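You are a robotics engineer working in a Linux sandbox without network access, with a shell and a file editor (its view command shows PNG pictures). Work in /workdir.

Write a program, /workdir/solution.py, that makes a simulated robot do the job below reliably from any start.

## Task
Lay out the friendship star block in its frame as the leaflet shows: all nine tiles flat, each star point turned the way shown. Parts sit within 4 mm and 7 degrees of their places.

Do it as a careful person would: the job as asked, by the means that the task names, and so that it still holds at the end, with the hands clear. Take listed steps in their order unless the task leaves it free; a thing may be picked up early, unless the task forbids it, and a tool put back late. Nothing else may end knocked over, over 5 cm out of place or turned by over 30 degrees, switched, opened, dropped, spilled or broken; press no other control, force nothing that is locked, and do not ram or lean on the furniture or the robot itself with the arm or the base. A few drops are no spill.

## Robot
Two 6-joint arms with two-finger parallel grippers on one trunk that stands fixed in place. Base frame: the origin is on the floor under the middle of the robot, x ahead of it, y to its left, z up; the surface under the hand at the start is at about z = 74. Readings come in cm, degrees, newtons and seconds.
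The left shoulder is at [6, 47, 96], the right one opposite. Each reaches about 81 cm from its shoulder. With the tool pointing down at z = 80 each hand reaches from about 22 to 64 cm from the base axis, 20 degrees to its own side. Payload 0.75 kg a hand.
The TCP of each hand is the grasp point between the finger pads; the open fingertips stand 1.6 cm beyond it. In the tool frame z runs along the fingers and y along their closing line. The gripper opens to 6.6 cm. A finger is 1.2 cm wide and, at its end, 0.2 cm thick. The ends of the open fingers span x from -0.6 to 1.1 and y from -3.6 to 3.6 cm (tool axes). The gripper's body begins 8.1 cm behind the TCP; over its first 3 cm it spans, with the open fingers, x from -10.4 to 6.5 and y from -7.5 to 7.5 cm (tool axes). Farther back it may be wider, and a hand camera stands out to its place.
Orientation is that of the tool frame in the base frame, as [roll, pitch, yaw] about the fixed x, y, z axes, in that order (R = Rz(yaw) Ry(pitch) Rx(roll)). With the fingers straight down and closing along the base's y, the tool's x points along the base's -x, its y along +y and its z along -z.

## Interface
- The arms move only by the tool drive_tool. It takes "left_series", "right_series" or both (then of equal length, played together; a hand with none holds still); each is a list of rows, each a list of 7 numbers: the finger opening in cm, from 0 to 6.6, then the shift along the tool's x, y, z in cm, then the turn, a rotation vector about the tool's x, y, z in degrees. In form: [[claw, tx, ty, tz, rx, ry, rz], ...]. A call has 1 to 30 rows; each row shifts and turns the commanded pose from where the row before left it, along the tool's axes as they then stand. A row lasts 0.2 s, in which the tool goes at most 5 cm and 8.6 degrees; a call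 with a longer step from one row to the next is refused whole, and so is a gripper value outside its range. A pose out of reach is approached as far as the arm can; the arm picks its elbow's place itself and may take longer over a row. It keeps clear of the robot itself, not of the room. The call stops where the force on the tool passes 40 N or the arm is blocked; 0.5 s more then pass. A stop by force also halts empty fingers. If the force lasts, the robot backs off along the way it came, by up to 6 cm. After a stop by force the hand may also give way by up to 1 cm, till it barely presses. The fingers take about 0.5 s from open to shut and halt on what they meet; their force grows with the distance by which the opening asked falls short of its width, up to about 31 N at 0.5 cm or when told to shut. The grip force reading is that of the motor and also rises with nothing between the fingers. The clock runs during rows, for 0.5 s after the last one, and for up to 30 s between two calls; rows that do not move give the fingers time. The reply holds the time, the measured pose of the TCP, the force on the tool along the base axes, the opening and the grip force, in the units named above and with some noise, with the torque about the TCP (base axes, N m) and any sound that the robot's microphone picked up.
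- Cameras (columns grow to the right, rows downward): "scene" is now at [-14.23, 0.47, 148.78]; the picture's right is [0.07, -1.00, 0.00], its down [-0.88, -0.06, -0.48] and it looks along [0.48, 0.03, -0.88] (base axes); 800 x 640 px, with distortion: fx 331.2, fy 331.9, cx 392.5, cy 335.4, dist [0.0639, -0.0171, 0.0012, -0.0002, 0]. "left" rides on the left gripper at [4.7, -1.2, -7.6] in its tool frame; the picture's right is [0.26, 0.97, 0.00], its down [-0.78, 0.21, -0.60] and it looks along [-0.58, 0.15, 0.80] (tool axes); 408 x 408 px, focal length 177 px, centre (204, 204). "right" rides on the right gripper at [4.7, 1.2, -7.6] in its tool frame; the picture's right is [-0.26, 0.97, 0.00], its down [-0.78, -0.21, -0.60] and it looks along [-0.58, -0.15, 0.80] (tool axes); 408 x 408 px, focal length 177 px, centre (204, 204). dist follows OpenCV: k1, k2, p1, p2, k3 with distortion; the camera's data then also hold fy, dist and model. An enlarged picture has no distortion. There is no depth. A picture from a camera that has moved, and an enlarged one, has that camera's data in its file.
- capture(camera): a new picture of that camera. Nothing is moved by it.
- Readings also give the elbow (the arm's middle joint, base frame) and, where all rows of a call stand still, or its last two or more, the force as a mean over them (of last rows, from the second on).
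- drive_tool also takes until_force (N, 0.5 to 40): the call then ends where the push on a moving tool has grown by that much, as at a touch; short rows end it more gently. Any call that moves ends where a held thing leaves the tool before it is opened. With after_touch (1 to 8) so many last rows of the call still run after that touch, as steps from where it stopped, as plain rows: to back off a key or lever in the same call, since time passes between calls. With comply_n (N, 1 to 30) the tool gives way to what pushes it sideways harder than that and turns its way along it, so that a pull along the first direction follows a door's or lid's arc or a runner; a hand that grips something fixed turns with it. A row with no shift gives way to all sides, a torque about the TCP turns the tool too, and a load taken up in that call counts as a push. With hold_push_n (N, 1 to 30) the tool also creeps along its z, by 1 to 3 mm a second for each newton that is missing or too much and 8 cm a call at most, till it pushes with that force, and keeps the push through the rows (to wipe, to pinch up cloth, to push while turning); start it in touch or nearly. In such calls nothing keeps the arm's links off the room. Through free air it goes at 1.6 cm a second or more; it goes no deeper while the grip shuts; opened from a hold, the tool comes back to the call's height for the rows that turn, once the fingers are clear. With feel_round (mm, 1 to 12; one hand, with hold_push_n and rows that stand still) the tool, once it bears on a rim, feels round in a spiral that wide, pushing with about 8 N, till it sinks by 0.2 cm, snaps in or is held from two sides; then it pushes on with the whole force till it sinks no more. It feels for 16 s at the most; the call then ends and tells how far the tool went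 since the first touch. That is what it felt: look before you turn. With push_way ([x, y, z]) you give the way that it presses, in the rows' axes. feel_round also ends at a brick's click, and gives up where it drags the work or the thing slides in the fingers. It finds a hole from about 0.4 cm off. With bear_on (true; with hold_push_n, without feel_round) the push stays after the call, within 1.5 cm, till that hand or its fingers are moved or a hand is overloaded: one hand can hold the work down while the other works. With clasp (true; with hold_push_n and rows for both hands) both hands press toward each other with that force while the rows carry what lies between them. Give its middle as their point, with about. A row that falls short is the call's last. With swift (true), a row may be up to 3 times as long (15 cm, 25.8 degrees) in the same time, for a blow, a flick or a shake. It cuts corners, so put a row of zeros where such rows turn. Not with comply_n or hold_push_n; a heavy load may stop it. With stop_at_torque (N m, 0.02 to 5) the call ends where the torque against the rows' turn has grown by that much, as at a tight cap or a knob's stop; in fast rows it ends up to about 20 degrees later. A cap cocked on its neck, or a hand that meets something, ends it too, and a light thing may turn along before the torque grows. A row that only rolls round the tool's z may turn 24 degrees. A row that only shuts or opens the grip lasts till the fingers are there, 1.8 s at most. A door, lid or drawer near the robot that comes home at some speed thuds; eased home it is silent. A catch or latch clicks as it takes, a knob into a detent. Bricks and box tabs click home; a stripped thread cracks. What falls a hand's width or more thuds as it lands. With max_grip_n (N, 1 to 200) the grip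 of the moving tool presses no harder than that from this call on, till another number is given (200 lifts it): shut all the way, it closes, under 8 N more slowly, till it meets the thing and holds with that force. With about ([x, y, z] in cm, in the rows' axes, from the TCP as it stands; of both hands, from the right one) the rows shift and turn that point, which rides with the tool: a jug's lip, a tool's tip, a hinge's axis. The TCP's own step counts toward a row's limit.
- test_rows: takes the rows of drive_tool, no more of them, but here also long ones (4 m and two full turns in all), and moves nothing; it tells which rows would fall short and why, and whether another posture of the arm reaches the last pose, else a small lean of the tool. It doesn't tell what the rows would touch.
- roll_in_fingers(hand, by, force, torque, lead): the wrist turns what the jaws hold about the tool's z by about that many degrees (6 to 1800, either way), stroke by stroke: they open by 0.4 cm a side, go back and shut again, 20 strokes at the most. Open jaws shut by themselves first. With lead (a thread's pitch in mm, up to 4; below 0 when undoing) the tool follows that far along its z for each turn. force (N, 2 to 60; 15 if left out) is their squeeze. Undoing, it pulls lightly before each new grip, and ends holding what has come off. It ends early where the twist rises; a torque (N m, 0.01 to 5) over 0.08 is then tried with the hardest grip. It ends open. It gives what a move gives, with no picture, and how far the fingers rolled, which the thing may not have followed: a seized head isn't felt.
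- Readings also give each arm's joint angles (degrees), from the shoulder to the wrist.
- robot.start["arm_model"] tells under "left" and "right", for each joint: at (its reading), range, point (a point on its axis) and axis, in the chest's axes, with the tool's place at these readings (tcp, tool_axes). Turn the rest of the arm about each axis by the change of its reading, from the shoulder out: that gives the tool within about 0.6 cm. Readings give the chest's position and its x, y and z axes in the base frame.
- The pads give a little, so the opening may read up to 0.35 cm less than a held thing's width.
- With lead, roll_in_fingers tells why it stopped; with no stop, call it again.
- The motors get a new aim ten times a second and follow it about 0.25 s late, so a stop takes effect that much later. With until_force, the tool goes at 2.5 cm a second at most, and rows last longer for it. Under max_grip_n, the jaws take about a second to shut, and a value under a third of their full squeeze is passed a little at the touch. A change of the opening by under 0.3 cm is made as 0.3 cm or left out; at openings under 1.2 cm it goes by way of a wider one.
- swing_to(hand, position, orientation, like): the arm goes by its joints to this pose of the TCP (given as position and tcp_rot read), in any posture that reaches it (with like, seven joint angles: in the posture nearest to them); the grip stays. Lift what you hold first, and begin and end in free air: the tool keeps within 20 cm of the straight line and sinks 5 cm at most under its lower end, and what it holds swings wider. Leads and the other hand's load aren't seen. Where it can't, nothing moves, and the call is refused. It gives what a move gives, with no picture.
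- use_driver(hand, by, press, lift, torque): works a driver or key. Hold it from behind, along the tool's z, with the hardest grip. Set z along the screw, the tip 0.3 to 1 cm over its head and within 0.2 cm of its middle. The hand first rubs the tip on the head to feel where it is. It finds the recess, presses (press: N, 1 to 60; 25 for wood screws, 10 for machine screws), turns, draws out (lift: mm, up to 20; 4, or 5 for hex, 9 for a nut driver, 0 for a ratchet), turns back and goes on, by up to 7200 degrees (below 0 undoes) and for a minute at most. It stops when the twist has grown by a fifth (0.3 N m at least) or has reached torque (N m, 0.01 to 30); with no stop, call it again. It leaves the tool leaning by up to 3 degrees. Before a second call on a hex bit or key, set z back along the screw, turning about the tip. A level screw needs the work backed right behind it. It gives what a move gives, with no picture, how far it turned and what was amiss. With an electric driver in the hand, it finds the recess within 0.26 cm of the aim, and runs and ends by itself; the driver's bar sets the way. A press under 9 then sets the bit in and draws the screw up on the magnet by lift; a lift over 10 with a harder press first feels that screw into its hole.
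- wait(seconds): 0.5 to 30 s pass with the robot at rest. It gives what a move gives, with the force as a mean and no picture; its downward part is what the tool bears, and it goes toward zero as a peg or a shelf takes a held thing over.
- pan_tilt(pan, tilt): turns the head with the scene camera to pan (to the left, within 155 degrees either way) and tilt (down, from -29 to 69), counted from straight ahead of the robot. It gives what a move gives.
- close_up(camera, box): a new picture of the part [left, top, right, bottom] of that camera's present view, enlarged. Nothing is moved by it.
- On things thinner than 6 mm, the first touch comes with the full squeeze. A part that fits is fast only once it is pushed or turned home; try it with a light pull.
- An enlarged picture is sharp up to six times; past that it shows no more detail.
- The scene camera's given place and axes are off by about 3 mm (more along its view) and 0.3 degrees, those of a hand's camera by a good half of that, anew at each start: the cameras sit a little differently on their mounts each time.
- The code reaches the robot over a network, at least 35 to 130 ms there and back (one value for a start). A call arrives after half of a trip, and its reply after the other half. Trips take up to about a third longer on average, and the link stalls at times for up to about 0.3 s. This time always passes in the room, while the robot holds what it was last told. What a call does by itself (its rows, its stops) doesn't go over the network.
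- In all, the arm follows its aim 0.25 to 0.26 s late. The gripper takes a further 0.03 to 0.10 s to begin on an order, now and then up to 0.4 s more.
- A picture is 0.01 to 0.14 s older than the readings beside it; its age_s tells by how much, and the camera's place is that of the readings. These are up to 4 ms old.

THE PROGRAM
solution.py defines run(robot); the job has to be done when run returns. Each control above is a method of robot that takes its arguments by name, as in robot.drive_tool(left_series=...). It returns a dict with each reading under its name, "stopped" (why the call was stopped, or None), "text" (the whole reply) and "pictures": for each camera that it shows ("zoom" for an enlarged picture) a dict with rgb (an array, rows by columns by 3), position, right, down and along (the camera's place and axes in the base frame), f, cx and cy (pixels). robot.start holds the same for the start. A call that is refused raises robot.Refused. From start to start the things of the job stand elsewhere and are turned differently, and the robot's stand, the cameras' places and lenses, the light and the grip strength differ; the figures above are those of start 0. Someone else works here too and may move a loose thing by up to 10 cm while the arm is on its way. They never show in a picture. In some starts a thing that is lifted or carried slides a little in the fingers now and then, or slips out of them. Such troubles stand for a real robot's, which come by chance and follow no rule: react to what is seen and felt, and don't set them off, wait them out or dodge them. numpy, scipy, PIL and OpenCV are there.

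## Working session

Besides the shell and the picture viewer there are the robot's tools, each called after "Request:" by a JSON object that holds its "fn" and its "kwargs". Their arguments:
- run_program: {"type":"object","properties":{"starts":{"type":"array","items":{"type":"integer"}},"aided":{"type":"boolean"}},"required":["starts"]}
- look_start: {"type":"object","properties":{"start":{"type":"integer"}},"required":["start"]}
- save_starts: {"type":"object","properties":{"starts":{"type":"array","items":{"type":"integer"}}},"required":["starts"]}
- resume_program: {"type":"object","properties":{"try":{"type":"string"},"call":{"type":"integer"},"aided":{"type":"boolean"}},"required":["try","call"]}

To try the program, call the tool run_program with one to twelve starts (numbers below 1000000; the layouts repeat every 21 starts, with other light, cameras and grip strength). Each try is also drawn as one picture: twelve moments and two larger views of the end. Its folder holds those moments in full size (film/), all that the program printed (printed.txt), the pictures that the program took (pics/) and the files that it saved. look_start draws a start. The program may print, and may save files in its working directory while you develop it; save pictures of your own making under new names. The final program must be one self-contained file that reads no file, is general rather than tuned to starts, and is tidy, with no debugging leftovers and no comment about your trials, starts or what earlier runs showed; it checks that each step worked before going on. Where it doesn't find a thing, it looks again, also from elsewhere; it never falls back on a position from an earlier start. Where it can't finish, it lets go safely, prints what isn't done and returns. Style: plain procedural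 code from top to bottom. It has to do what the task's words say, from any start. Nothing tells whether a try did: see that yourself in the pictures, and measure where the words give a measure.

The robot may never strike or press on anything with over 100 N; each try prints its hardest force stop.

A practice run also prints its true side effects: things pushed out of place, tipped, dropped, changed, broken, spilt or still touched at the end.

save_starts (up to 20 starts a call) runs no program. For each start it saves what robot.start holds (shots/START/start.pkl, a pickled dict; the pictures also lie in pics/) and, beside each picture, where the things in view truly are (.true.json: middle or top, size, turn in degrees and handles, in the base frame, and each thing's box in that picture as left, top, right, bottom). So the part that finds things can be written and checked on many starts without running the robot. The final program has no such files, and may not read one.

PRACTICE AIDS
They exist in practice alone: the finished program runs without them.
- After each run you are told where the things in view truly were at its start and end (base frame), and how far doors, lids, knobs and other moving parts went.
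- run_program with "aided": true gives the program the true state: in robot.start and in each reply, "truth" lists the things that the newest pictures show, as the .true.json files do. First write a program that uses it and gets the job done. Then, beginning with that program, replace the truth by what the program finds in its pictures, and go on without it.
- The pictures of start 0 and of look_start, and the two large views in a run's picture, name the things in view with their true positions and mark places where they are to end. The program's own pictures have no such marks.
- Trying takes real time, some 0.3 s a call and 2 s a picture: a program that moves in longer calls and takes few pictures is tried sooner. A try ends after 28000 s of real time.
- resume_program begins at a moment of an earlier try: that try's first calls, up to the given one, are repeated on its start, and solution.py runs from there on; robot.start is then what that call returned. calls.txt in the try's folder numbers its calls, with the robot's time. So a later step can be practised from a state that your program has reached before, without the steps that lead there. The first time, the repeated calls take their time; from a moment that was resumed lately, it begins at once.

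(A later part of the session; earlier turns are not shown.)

View /workdir/tmp/a.png

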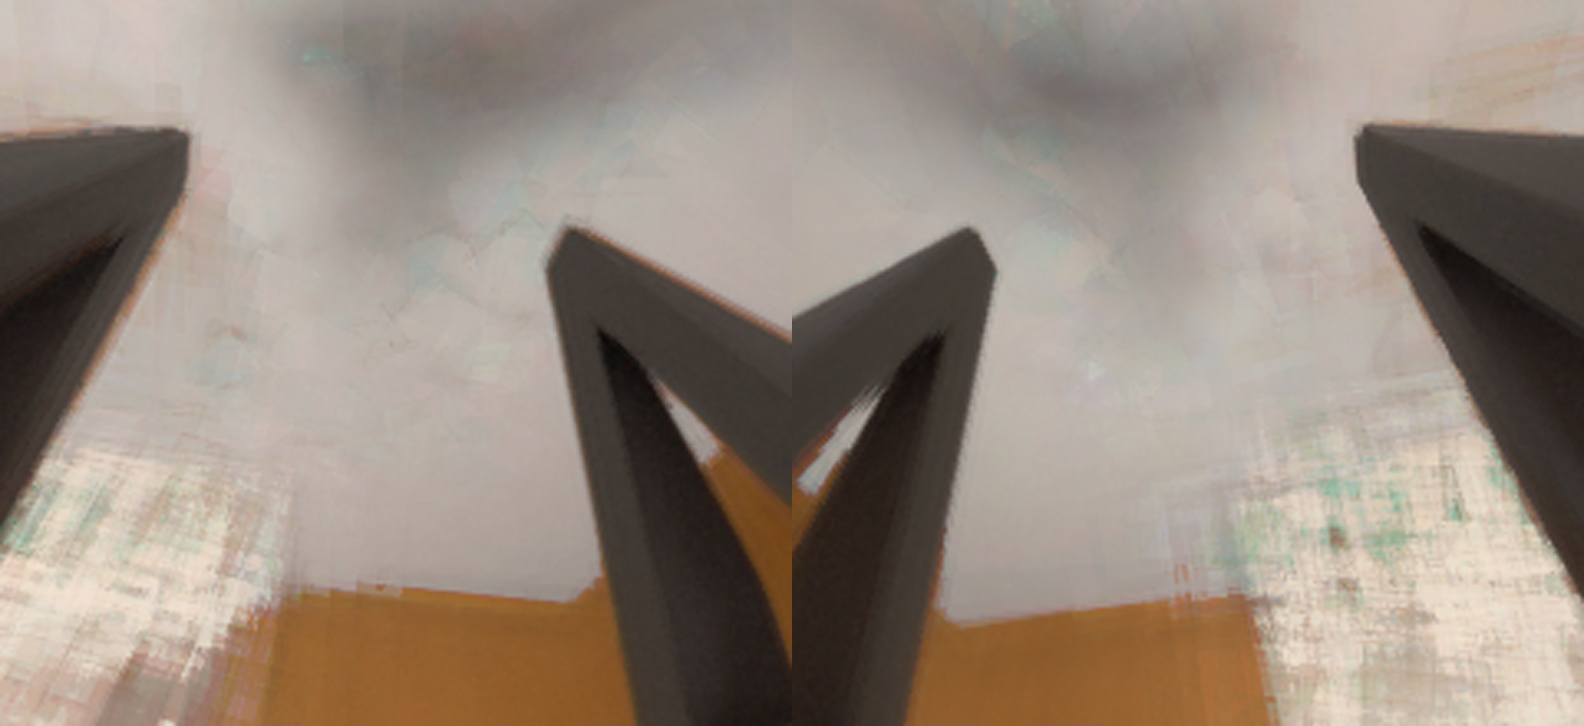

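```bash
cd /workdir && ls -la . dev runs && cat dev/kin.py dev/base1.py dev/vis0.py
```

```text
.:
total 40
drwxr-xr-x  8 agent agent 4096 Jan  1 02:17 .
drwxr-xr-x 22 root  root  4096 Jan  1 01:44 ..
drwxr-xr-x  2 agent agent 4096 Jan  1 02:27 dev
drwxr-xr-x  2 agent agent 4096 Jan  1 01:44 pics
drwxr-xr-x 15 agent agent 4096 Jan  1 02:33 runs
drwxr-xr-x 22 agent agent 4096 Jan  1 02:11 shots
-rw-r--r--  1 agent agent 5687 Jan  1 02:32 solution.py
drwxr-xr-x  3 agent agent 4096 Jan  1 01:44 start0
drwxr-xr-x  2 agent agent 4096 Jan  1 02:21 tmp

dev:
total 28
drwxr-xr-x 2 agent agent 4096 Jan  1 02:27 .
drwxr-xr-x 8 agent agent 4096 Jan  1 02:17 ..
-rw-r--r-- 1 agent agent 3083 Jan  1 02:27 base1.py
-rw-r--r-- 1 agent agent 1613 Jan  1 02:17 kin.py
-rw-r--r-- 1 agent agent 1085 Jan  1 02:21 t1.py
-rw-r--r-- 1 agent agent  939 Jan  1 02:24 t2.py
-rw-r--r-- 1 agent agent 2930 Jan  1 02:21 vis0.py

runs:
total 60
drwxr-xr-x 15 agent agent 4096 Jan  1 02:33 .
drwxr-xr-x  8 agent agent 4096 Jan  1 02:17 ..
drwxr-xr-x  3 agent agent 4096 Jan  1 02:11 002_start1
drwxr-xr-x  4 agent agent 4096 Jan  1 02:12 003_start0
drwxr-xr-x  4 agent agent 4096 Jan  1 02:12 003_start1
drwxr-xr-x  4 agent agent 4096 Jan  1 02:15 004_start1
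drwxr-xr-x  4 agent agent 4096 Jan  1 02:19 005_start1
drwxr-xr-x  4 agent agent 4096 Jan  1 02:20 005_start3
drwxr-xr-x  4 agent agent 4096 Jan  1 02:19 005_start9
drwxr-xr-x  4 agent agent 4096 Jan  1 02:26 006_start1
drwxr-xr-x  4 agent agent 4096 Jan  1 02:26 006_start3
drwxr-xr-x  4 agent agent 4096 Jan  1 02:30 007_start1
drwxr-xr-x  4 agent agent 4096 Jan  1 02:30 007_start3
drwxr-xr-x  4 agent agent 4096 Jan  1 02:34 008_start1
drwxr-xr-x  4 agent agent 4096 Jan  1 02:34 008_start3
import numpy as np
from scipy.spatial.transform import Rotation as Rot
J = [0, 1, 3, 4, 5, 6]
def make_arm(start, hand):
    m = start['arm_model'][hand]
    chest = np.array(start['chest position'], float); A = np.array(start['chest axes'], float).T
    ax = np.array(m['axis'], float)[J] @ A.T
    return dict(at=np.array(m['at'])[J], lim=np.array(m['range'])[J], pt=np.array(m['point'])[J] @ A.T + chest,
                ax=ax/np.linalg.norm(ax, axis=1)[:, None], p=A @ m['tcp'] + chest, R=Rot.from_matrix(A @ np.array(m['tool_axes']).T).as_matrix())
def fk(a, q, jac=False):
    R = np.eye(3); t = np.zeros(3); axes = []; pts = []
    for i in range(6):
        axes.append(R @ a['ax'][i]); pts.append(R @ a['pt'][i] + t)
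        Ri = Rot.from_rotvec(a['ax'][i]*np.radians(q[i]-a['at'][i])).as_matrix()
        t = R @ (a['pt'][i] - Ri @ a['pt'][i]) + t; R = R @ Ri
    p = R @ a['p'] + t; Rt = R @ a['R']
    if not jac: return p, Rt
    axes = np.array(axes)
    return p, Rt, np.vstack([np.cross(axes, p-np.array(pts)).T, axes.T])
def ik(a, p, R, q):
    q = np.array(q, float)
    for _ in range(40):
        p0, R0, Jm = fk(a, q, True)
        e = np.r_[p-p0, Rot.from_matrix(R @ R0.T).as_rotvec()]
        if np.abs(e).max() < 1e-5: break
        W = np.diag([1, 1, 1, 20, 20, 20.])
        d = np.degrees(np.linalg.solve((W@Jm).T@(W@Jm)+1e-2*np.eye(6), (W@Jm).T@W@e))
        q += d*min(1, 20/np.abs(d).max())
    return q
def pose(r, h):
    return np.array(r[h+'_position']), Rot.from_euler('xyz', r[h+'_tcp_rot'], degrees=True).as_matrix()
def joints(r, h): return np.array(r[h+'_joint angles'])[J]
import numpy as np
from scipy.spatial.transform import Rotation as Rot
J = [0, 1, 3, 4, 5, 6]
def make_arm(start, hand):
    m = start['arm_model'][hand]
    chest = np.array(start['chest position'], float); A = np.array(start['chest axes'], float).T
    ax = np.array(m['axis'], float)[J] @ A.T
    return dict(at=np.array(m['at'])[J], lim=np.array(m['range'])[J], pt=np.array(m['point'])[J] @ A.T + chest,
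                ax=ax/np.linalg.norm(ax, axis=1)[:, None], p=A @ m['tcp'] + chest, R=Rot.from_matrix(A @ np.array(m['tool_axes']).T).as_matrix())
def fk(a, q, jac=False):
    R = np.eye(3); t = np.zeros(3); axes = []; pts = []
    for i in range(6):
        axes.append(R @ a['ax'][i]); pts.append(R @ a['pt'][i] + t)
        Ri = Rot.from_rotvec(a['ax'][i]*np.radians(q[i]-a['at'][i])).as_matrix()
        t = R @ (a['pt'][i] - Ri @ a['pt'][i]) + t; R = R @ Ri
    p = R @ a['p'] + t; Rt = R @ a['R']
    if not jac: return p, Rt
    axes = np.array(axes)
    return p, Rt, np.vstack([np.cross(axes, p-np.array(pts)).T, axes.T])
def ik(a, p, R, q):
    q = np.array(q, float)
    for _ in range(40):
        p0, R0, Jm = fk(a, q, True)
        e = np.r_[p-p0, Rot.from_matrix(R @ R0.T).as_rotvec()]
        if np.abs(e).max() < 1e-5: break
        W = np.diag([1, 1, 1, 20, 20, 20.])
        d = np.degrees(np.linalg.solve((W@Jm).T@(W@Jm)+1e-2*np.eye(6), (W@Jm).T@W@e))
        q += d*min(1, 20/np.abs(d).max())
    return q
def pose(r, h):
    return np.array(r[h+'_position']), Rot.from_euler('xyz', r[h+'_tcp_rot'], degrees=True).as_matrix()
def joints(r, h): return np.array(r[h+'_joint angles'])[J]
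import pickle
np.set_printoptions(precision=2,suppress=True,linewidth=170)
LOG = []
def down(yaw): return Rot.from_euler('z', yaw, degrees=True).as_matrix() @ np.diag([-1, 1, -1.])
def read(a, r):
    q = joints(r, a['hand']); p, R, Jm = fk(a, q, True); Jp = Jm[:3]*np.pi/180
    a['q'] = q + np.linalg.solve(Jp.T@Jp/.005**2+np.eye(6)/.03**2, Jp.T@(np.array(r[a['hand']+'_position'])-p)/.005**2)
    a['w'] = r[a['hand']+'_grip_width']; a['r'] = r
def send(robot, a, qs, w, **k):
    rows = []; p, R = fk(a, a['c']); c = a['c']
    for q in qs:
        p1, R1 = fk(a, q)
        n = int(max(1, np.ceil(np.linalg.norm(p1-p)/4), np.ceil(Rot.from_matrix(R.T@R1).magnitude()/np.radians(7.5))))
        for i in range(1, n+1):
            p1, R1 = fk(a, c+(q-c)*i/n)
            rows.append([float(x) for x in (w, *(R.T@(p1-p)), *Rot.from_matrix(R.T@R1).as_rotvec(degrees=True))]); p, R = p1, R1
        c = q
    q0 = a['q']
    for i in range(0, len(rows), 30): r = robot.drive_tool(**{a['hand']+'_series': rows[i:i+30]}, **k)
    c0 = a['c']; a['c'] = np.array(c); read(a, r)
    LOG.append(('move', c0, a['c'], q0, a['q'], r['time_s']))
    return r
def run(robot):
    a = make_arm(robot.start, 'right'); a['hand'] = 'right'
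    robot.swing_to(hand='left', position=[30, 55, 100], orientation=[180, 0, 180])
    r = robot.swing_to(hand='right', position=[42, -12, 86], orientation=[180, 0, 180]); read(a, r)
    a['c'] = ik(a, np.array([42, -12, 86.]), down(0), a['q'])
import numpy as np, cv2
from scipy.spatial.transform import Rotation as Rot
from scipy.ndimage import map_coordinates
def rz(a): return Rot.from_euler('z', a, degrees=True).as_matrix()
def cam(p):
    R=np.array([p['right'],p['down'],p['along']]).T
    return np.array(p['position'],float), Rot.from_matrix(R).as_matrix()
def proj(p,c,R,X):
    d=(X-c)@R
    return np.stack([p['cx']+p['f']*d[...,0]/d[...,2],p['cy']+p['f']*d[...,1]/d[...,2]],-1),d[...,2]
def frame_edges(c,A=10.6,a=7.78,co=.27,ci=.32,H=1.6,fl=.8):
    # c: camera in frame coords (origin on table). returns points, tangents, outward-from-wood dirs
    out=[]
    for k in range(4):
        n=rz(90*k)[:,0]; t=rz(90*k)[:,1]; cn=c@n
        for cand,sg,half in (([(A,0),(A,H-co),(A-co,H)],1,A),([(a,fl),(a,H-ci),(a+ci,H)],-1,a)):
            r,z=max(cand,key=lambda e:sg*(e[0]-cn)/(c[2]-e[1]))
            s=np.arange(-half+1,half-.9,.35)
            out.append((n*r+[0,0,z]+s[:,None]*t,np.tile(t,(len(s),1)),np.tile(n*sg,(len(s),1))))
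    return [np.vstack(x) for x in zip(*out)]
def fit(p,fc,fyaw,c,R,radii=(18,12,8,5,3,2,2),geo={}):
    im=cv2.GaussianBlur(p['rgb'].astype(np.float32),(0,0),.7)
    L=np.log(im+12); ch=L[...,0]-L[...,2]
    dark=cv2.dilate((im.max(2)<42).astype(np.uint8),np.ones((5,5)))
    Rf=rz(fyaw); c0,R0=c.copy(),R.copy()
    for rad in radii:
        X,T,N=frame_edges((c-fc)@Rf,**geo); X=X@Rf.T+fc; T=T@Rf.T; N=N@Rf.T
        u,z=proj(p,c,R,X); t=proj(p,c,R,X+.01*T)[0]-u; t/=np.linalg.norm(t,axis=1)[:,None]
        n=np.stack([-t[:,1],t[:,0]],1); n*=np.sign(((proj(p,c,R,X+.01*N)[0]-u)*n).sum(1))[:,None]
        ok=(z>1)&(u.min(1)>4)&(u[:,0]<im.shape[1]-5)&(u[:,1]<im.shape[0]-5)
        X,u,t,n=X[ok],u[ok],t[ok],n[ok]
        s=np.arange(-rad-1,rad+1.1,.5)
        G=u[:,None,None]+n[:,None,None]*s[None,:,None,None]+t[:,None,None]*np.array([-1.5,0,1.5])[None,None,:,None]
        samp=lambda a:map_coordinates(a,[G[...,1],G[...,0]],order=1,mode='nearest').mean(2)
        g=-np.gradient(samp(ch),axis=1)*2
        if rad<=3:
            g=np.sqrt(sum(np.gradient(samp(np.sqrt(im[...,k])),axis=1)**2 for k in range(3)))*2*.1*(g>0.005)
        i=g[:,1:-1].argmax(1)+1; r=np.arange(len(i)); a,b,d=g[r,i-1],g[r,i],g[r,i+1]
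        off=s[i]+.25*(a-d)/np.minimum(a-2*b+d,-1e-9); 
        ok=(b>0.03)&(b>=a)&(b>=d)
        hit=u+n*np.clip(off,-rad,rad)[:,None]
        ok&=dark[np.clip(hit[:,1],0,407).astype(int),np.clip(hit[:,0],0,407).astype(int)]==0
        X,n,hit=X[ok],n[ok],hit[ok]
        for it in range(6):
            f=lambda x:((proj(p,c+x[:3],Rot.from_rotvec(x[3:],degrees=True).as_matrix()@R,X)[0]-hit)*n).sum(1)
            e=f(np.zeros(6)); Jm=np.array([(f(np.eye(6)[k]*1e-3)-e)/1e-3 for k in range(6)]).T
            w=1/(1+(e/(rad*.25))**2)**2
            x=-np.linalg.solve(Jm.T@(Jm*w[:,None])+np.eye(6)*.3,Jm.T@(w*e))
            c=c+x[:3]; R=Rot.from_rotvec(x[3:],degrees=True).as_matrix()@R
    return c,R,hit,e
```

```bash
cd /workdir && cat solution.py && cat shots/0/pics/000_scene.true.json | head -80
```

```text
import numpy as np
from scipy.spatial.transform import Rotation as Rot
J = [0, 1, 3, 4, 5, 6]
def make_arm(start, hand):
    m = start['arm_model'][hand]
    chest = np.array(start['chest position'], float); A = np.array(start['chest axes'], float).T
    ax = np.array(m['axis'], float)[J] @ A.T
    return dict(at=np.array(m['at'])[J], lim=np.array(m['range'])[J], pt=np.array(m['point'])[J] @ A.T + chest,
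                ax=ax/np.linalg.norm(ax, axis=1)[:, None], p=A @ m['tcp'] + chest, R=Rot.from_matrix(A @ np.array(m['tool_axes']).T).as_matrix())
def fk(a, q, jac=False):
    R = np.eye(3); t = np.zeros(3); axes = []; pts = []
    for i in range(6):
        axes.append(R @ a['ax'][i]); pts.append(R @ a['pt'][i] + t)
        Ri = Rot.from_rotvec(a['ax'][i]*np.radians(q[i]-a['at'][i])).as_matrix()
        t = R @ (a['pt'][i] - Ri @ a['pt'][i]) + t; R = R @ Ri
    p = R @ a['p'] + t; Rt = R @ a['R']
    if not jac: return p, Rt
    axes = np.array(axes)
    return p, Rt, np.vstack([np.cross(axes, p-np.array(pts)).T, axes.T])
def ik(a, p, R, q):
    q = np.array(q, float)
    for _ in range(40):
        p0, R0, Jm = fk(a, q, True)
        e = np.r_[p-p0, Rot.from_matrix(R @ R0.T).as_rotvec()]
        if np.abs(e).max() < 1e-5: break
        W = np.diag([1, 1, 1, 20, 20, 20.])
        d = np.degrees(np.linalg.solve((W@Jm).T@(W@Jm)+1e-2*np.eye(6), (W@Jm).T@W@e))
        q += d*min(1, 20/np.abs(d).max())
    return q
def pose(r, h):
    return np.array(r[h+'_position']), Rot.from_euler('xyz', r[h+'_tcp_rot'], degrees=True).as_matrix()
def joints(r, h): return np.array(r[h+'_joint angles'])[J]
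import pickle
np.set_printoptions(precision=2,suppress=True,linewidth=170)
LOG = []
def down(yaw): return Rot.from_euler('z', yaw, degrees=True).as_matrix() @ np.diag([-1, 1, -1.])
def read(a, r):
    q = joints(r, a['hand']); p, R, Jm = fk(a, q, True); Jp = Jm[:3]*np.pi/180
    a['q'] = q + np.linalg.solve(Jp.T@Jp/.005**2+np.eye(6)/.03**2, Jp.T@(np.array(r[a['hand']+'_position'])-p)/.005**2)
    a['w'] = r[a['hand']+'_grip_width']; a['r'] = r
def send(robot, a, qs, w, **k):
    rows = []; p, R = fk(a, a['c']); c = a['c']
    for q in qs:
        p1, R1 = fk(a, q)
        n = int(max(1, np.ceil(np.linalg.norm(p1-p)/4), np.ceil(Rot.from_matrix(R.T@R1).magnitude()/np.radians(7.5))))
        for i in range(1, n+1):
            p1, R1 = fk(a, c+(q-c)*i/n)
            rows.append([float(x) for x in (w, *(R.T@(p1-p)), *Rot.from_matrix(R.T@R1).as_rotvec(degrees=True))]); p, R = p1, R1
        c = q
    q0 = a['q']
    for i in range(0, len(rows), 30): r = robot.drive_tool(**{a['hand']+'_series': rows[i:i+30]}, **k)
    c0 = a['c']; a['c'] = np.array(c); read(a, r)
    LOG.append(('move', c0, a['c'], q0, a['q'], r['time_s']))
    return r
def run(robot):
    a = make_arm(robot.start, 'right'); a['hand'] = 'right'
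    robot.swing_to(hand='left', position=[30, 55, 100], orientation=[180, 0, 180])
    r = robot.swing_to(hand='right', position=[42, -12, 86], orientation=[180, 0, 180]); read(a, r)
    a['c'] = ik(a, np.array([42, -12, 86.]), down(0), a['q'])
    def line(p, R, step):
        p0, R0 = fk(a, a['c']); rv = Rot.from_matrix(R @ R0.T).as_rotvec()
        n = int(np.ceil(max(np.linalg.norm(p-p0)/step, np.linalg.norm(rv)/.12, 1))); q = a['c']; out = []
        for i in range(1, n+1):
            q = ik(a, p0+(p-p0)*i/n, Rot.from_rotvec(rv*i/n).as_matrix()@R0, q); out.append(q)
        return out
    def go(tag, p, yaw, w, step=3, pic=True, **k):
        r = send(robot, a, line(np.array(p, float), down(yaw), step), w, **k); h = 'right'
        print(tag, r['time_s'], r[h+'_position'], r[h+'_tcp_rot'], 'F', r[h+'_ft_force'], 'w', r[h+'_grip_width'], r[h+'_grip_force'], r['stopped'])
        if pic: LOG.append(('pic', tag, r, robot.capture(camera='right')))
    def zoom(tag, box): LOG.append(('zoom', tag, a['r'], robot.close_up(camera='right', box=box)))
    LOG.append(('start', robot.start))
    T = robot.start['truth']
    f = [t for t in T if 'frame' in t['name']][0]
    c = np.array(f['centre']); fy = (f['yaw']+45) % 90-45
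    Rf = Rot.from_euler('z', fy, degrees=True).as_matrix()
    g = c+Rf @ [-4, -9.2, 0]+[0.1, -.4, 0]
    go('over', g+[0, 0, 6], fy, 6.6)
    zoom('corner', [100, 20, 260, 180])
    go('low', g+[0, 0, 1.9], fy, 6.6, 1)
    go('grip', g+[0, 0, 1.9], fy, 0)
    go('drag', g+[-9, 0, 2.7], fy, 0, .6)
    go('open', g+[-9, 0, 2.7], fy, 6, pic=False)
    go('up', g+[-9, 0, 10], fy, 6)
    c = c+[-9, 0, 0]
    tiles = [t for t in T if 'tile' in t['name'] and np.hypot(t['centre'][0]-6, t['centre'][1]+47) < 57]
    for k, t in enumerate(tiles[:3]):
        p = np.array(t['centre'])+[0.1, -.4, 0]; y = (t['yaw']+45) % 90-45
        go('t_high', p+[0, 0, 10], y, 6.6)
        go('t_over', p+[0, 0, 6], y, 6.6)
        zoom('tile', [100, 40, 300, 240])
        go('t_low', p+[0, 0, 2.1], y, 6.6, 1)
        go('t_grip', p+[0, 0, 2.1], y, 0)
        go('t_lift', p+[0, 0, 8], y, 0)
        zoom('held', [110, 70, 310, 270])
        s = c+Rf@[4.6, -4.6+k*5.6, 0]+[0.1, -.4, 0]
        go('t_carry', s+[0, 0, 7], fy, 0)
        go('t_down', s+[0, 0, 3.3], fy, 0, 1)
        go('t_open', s+[0, 0, 3.3], fy, 5.7)
        go('t_up', s+[0, 0, 10], fy, 6.6)
    go('away', [30, -45, 95], 0, 6.6, 4, False)
    robot.pan_tilt(pan=0, tilt=52)
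    p = robot.capture(camera='scene'); LOG.append(('scene', p))
    sc = p['pictures']['scene']; d = c-sc['position']; u = sc['cx']+sc['f']*(d@sc['right'])/(d@sc['along']); v = sc['cy']+sc['f']*(d@sc['down'])/(d@sc['along'])
    LOG.append(('scenezoom', robot.close_up(camera='scene', box=[int(u-76), int(v-61), int(u+76), int(v+61)])))
    pickle.dump(LOG, open('log.pkl', 'wb'))
{"time_s": 0.0, "things": [{"name": "block frame", "centre": [56.2, -2.5, 74.8], "size": [21.2, 21.2, 1.6], "yaw": -88.0, "tilt": 0, "foot_top_z": [74.0, 75.6], "box": [384, 222, 460, 281]}, {"name": "corner tile", "centre": [58.8, 20.0, 74.8], "size": [5.1, 5.1, 1.6], "yaw": 31.0, "tilt": 0, "foot_top_z": [74.0, 75.6], "box": [337, 230, 358, 249]}, {"name": "star point tile", "centre": [32.1, -33.2, 74.8], "size": [5.1, 5.1, 1.6], "yaw": -131.0, "tilt": 0, "foot_top_z": [74.0, 75.6], "box": [524, 313, 554, 340]}, {"name": "corner tile", "centre": [54.4, -22.3, 74.8], "size": [5.1, 5.1, 1.6], "yaw": 53.0, "tilt": 0, "foot_top_z": [74.0, 75.6], "box": [477, 247, 502, 269]}, {"name": "star point tile", "centre": [33.3, 0.5, 74.8], "size": [5.1, 5.1, 1.6], "yaw": -167.0, "tilt": 0, "foot_top_z": [74.0, 75.6], "box": [397, 305, 418, 325]}, {"name": "centre tile", "centre": [67.3, 28.6, 74.8], "size": [5.1, 5.1, 1.6], "yaw": -65.0, "tilt": 0, "foot_top_z": [74.0, 75.6], "box": [314, 209, 331, 227]}, {"name": "star point tile", "centre": [46.4, -31.8, 74.8], "size": [5.1, 5.1, 1.6], "yaw": 19.0, "tilt": 0, "foot_top_z": [74.0, 75.6], "box": [514, 271, 540, 291]}, {"name": "corner tile", "centre": [38.0, -14.7, 74.8], "size": [5.1, 5.1, 1.6], "yaw": -99.0, "tilt": 0, "foot_top_z": [74.0, 75.6], "box": [454, 292, 476, 313]}, {"name": "star point tile", "centre": [47.0, 24.7, 74.8], "size": [5.1, 5.1, 1.6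], "yaw": -121.0, "tilt": 0, "foot_top_z": [74.0, 75.6], "box": [313, 259, 338, 280]}, {"name": "corner tile", "centre": [35.2, 32.2, 74.8], "size": [5.1, 5.1, 1.6], "yaw": 87.0, "tilt": 0, "foot_top_z": [74.0, 75.6], "box": [278, 291, 302, 311]}]}
```

View /workdir/start0/pics/000_scene.png

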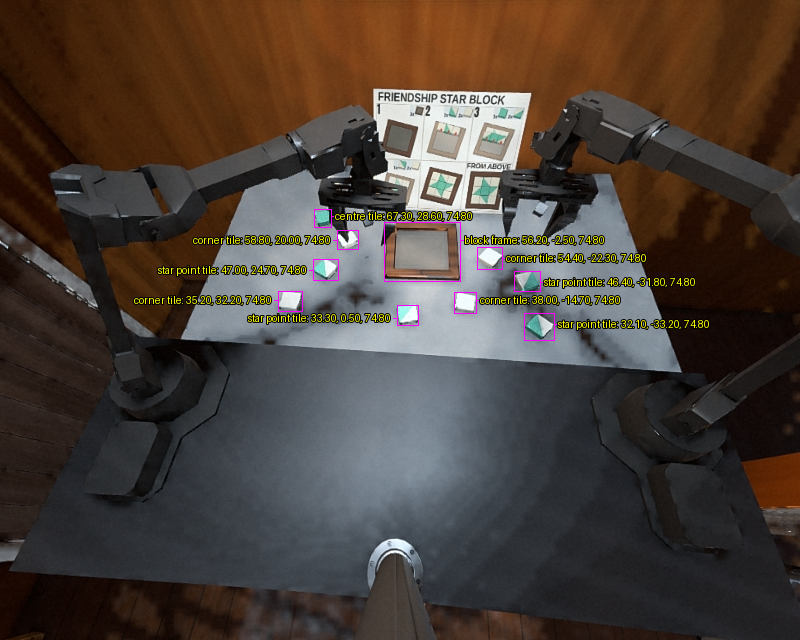

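```bash
cd /workdir && cat > dev/sheet.py <<'E'
import numpy as np, cv2
def sheet(ims, name, cols=4, w=408, labels=None):
    out=[]
    for i,im in enumerate(ims):
        im=np.ascontiguousarray(im); h=int(round(im.shape[0]*w/im.shape[1]))
        im=cv2.resize(im,(w,h),interpolation=cv2.INTER_AREA if w<im.shape[1] else cv2.INTER_CUBIC)
        if labels: cv2.putText(im,str(labels[i]),(4,16),0,.5,(255,255,0),1,cv2.LINE_AA)
        out.append(im)
    H=max(i.shape[0] for i in out); out=[np.pad(i,((0,H-i.shape[0]),(0,0),(0,0))) for i in out]
    while len(out)%cols: out.append(out[0]*0)
    cv2.imwrite(name,np.vstack([np.hstack(out[i:i+cols]) for i in range(0,len(out),cols)])[...,::-1])
E
python -c "
import pickle,sys
sys.path.insert(0,'dev')
from sheet import *
ims=[];lab=[]
for s in (1,3):
    L=pickle.load(open(f'runs/008_start{s}/log.pkl','rb'))
    E=[e for e in L if e[0] in('pic','zoom') and e[1] in('t_over','held','t_down')]
    for e in E[:6]:
        ims.append(list(e[3]['pictures'].values())[0]['rgb']);lab.append(e[1])
sheet(ims,'tmp/a.png',4,380,lab)
"
```

```text
(no output)
```

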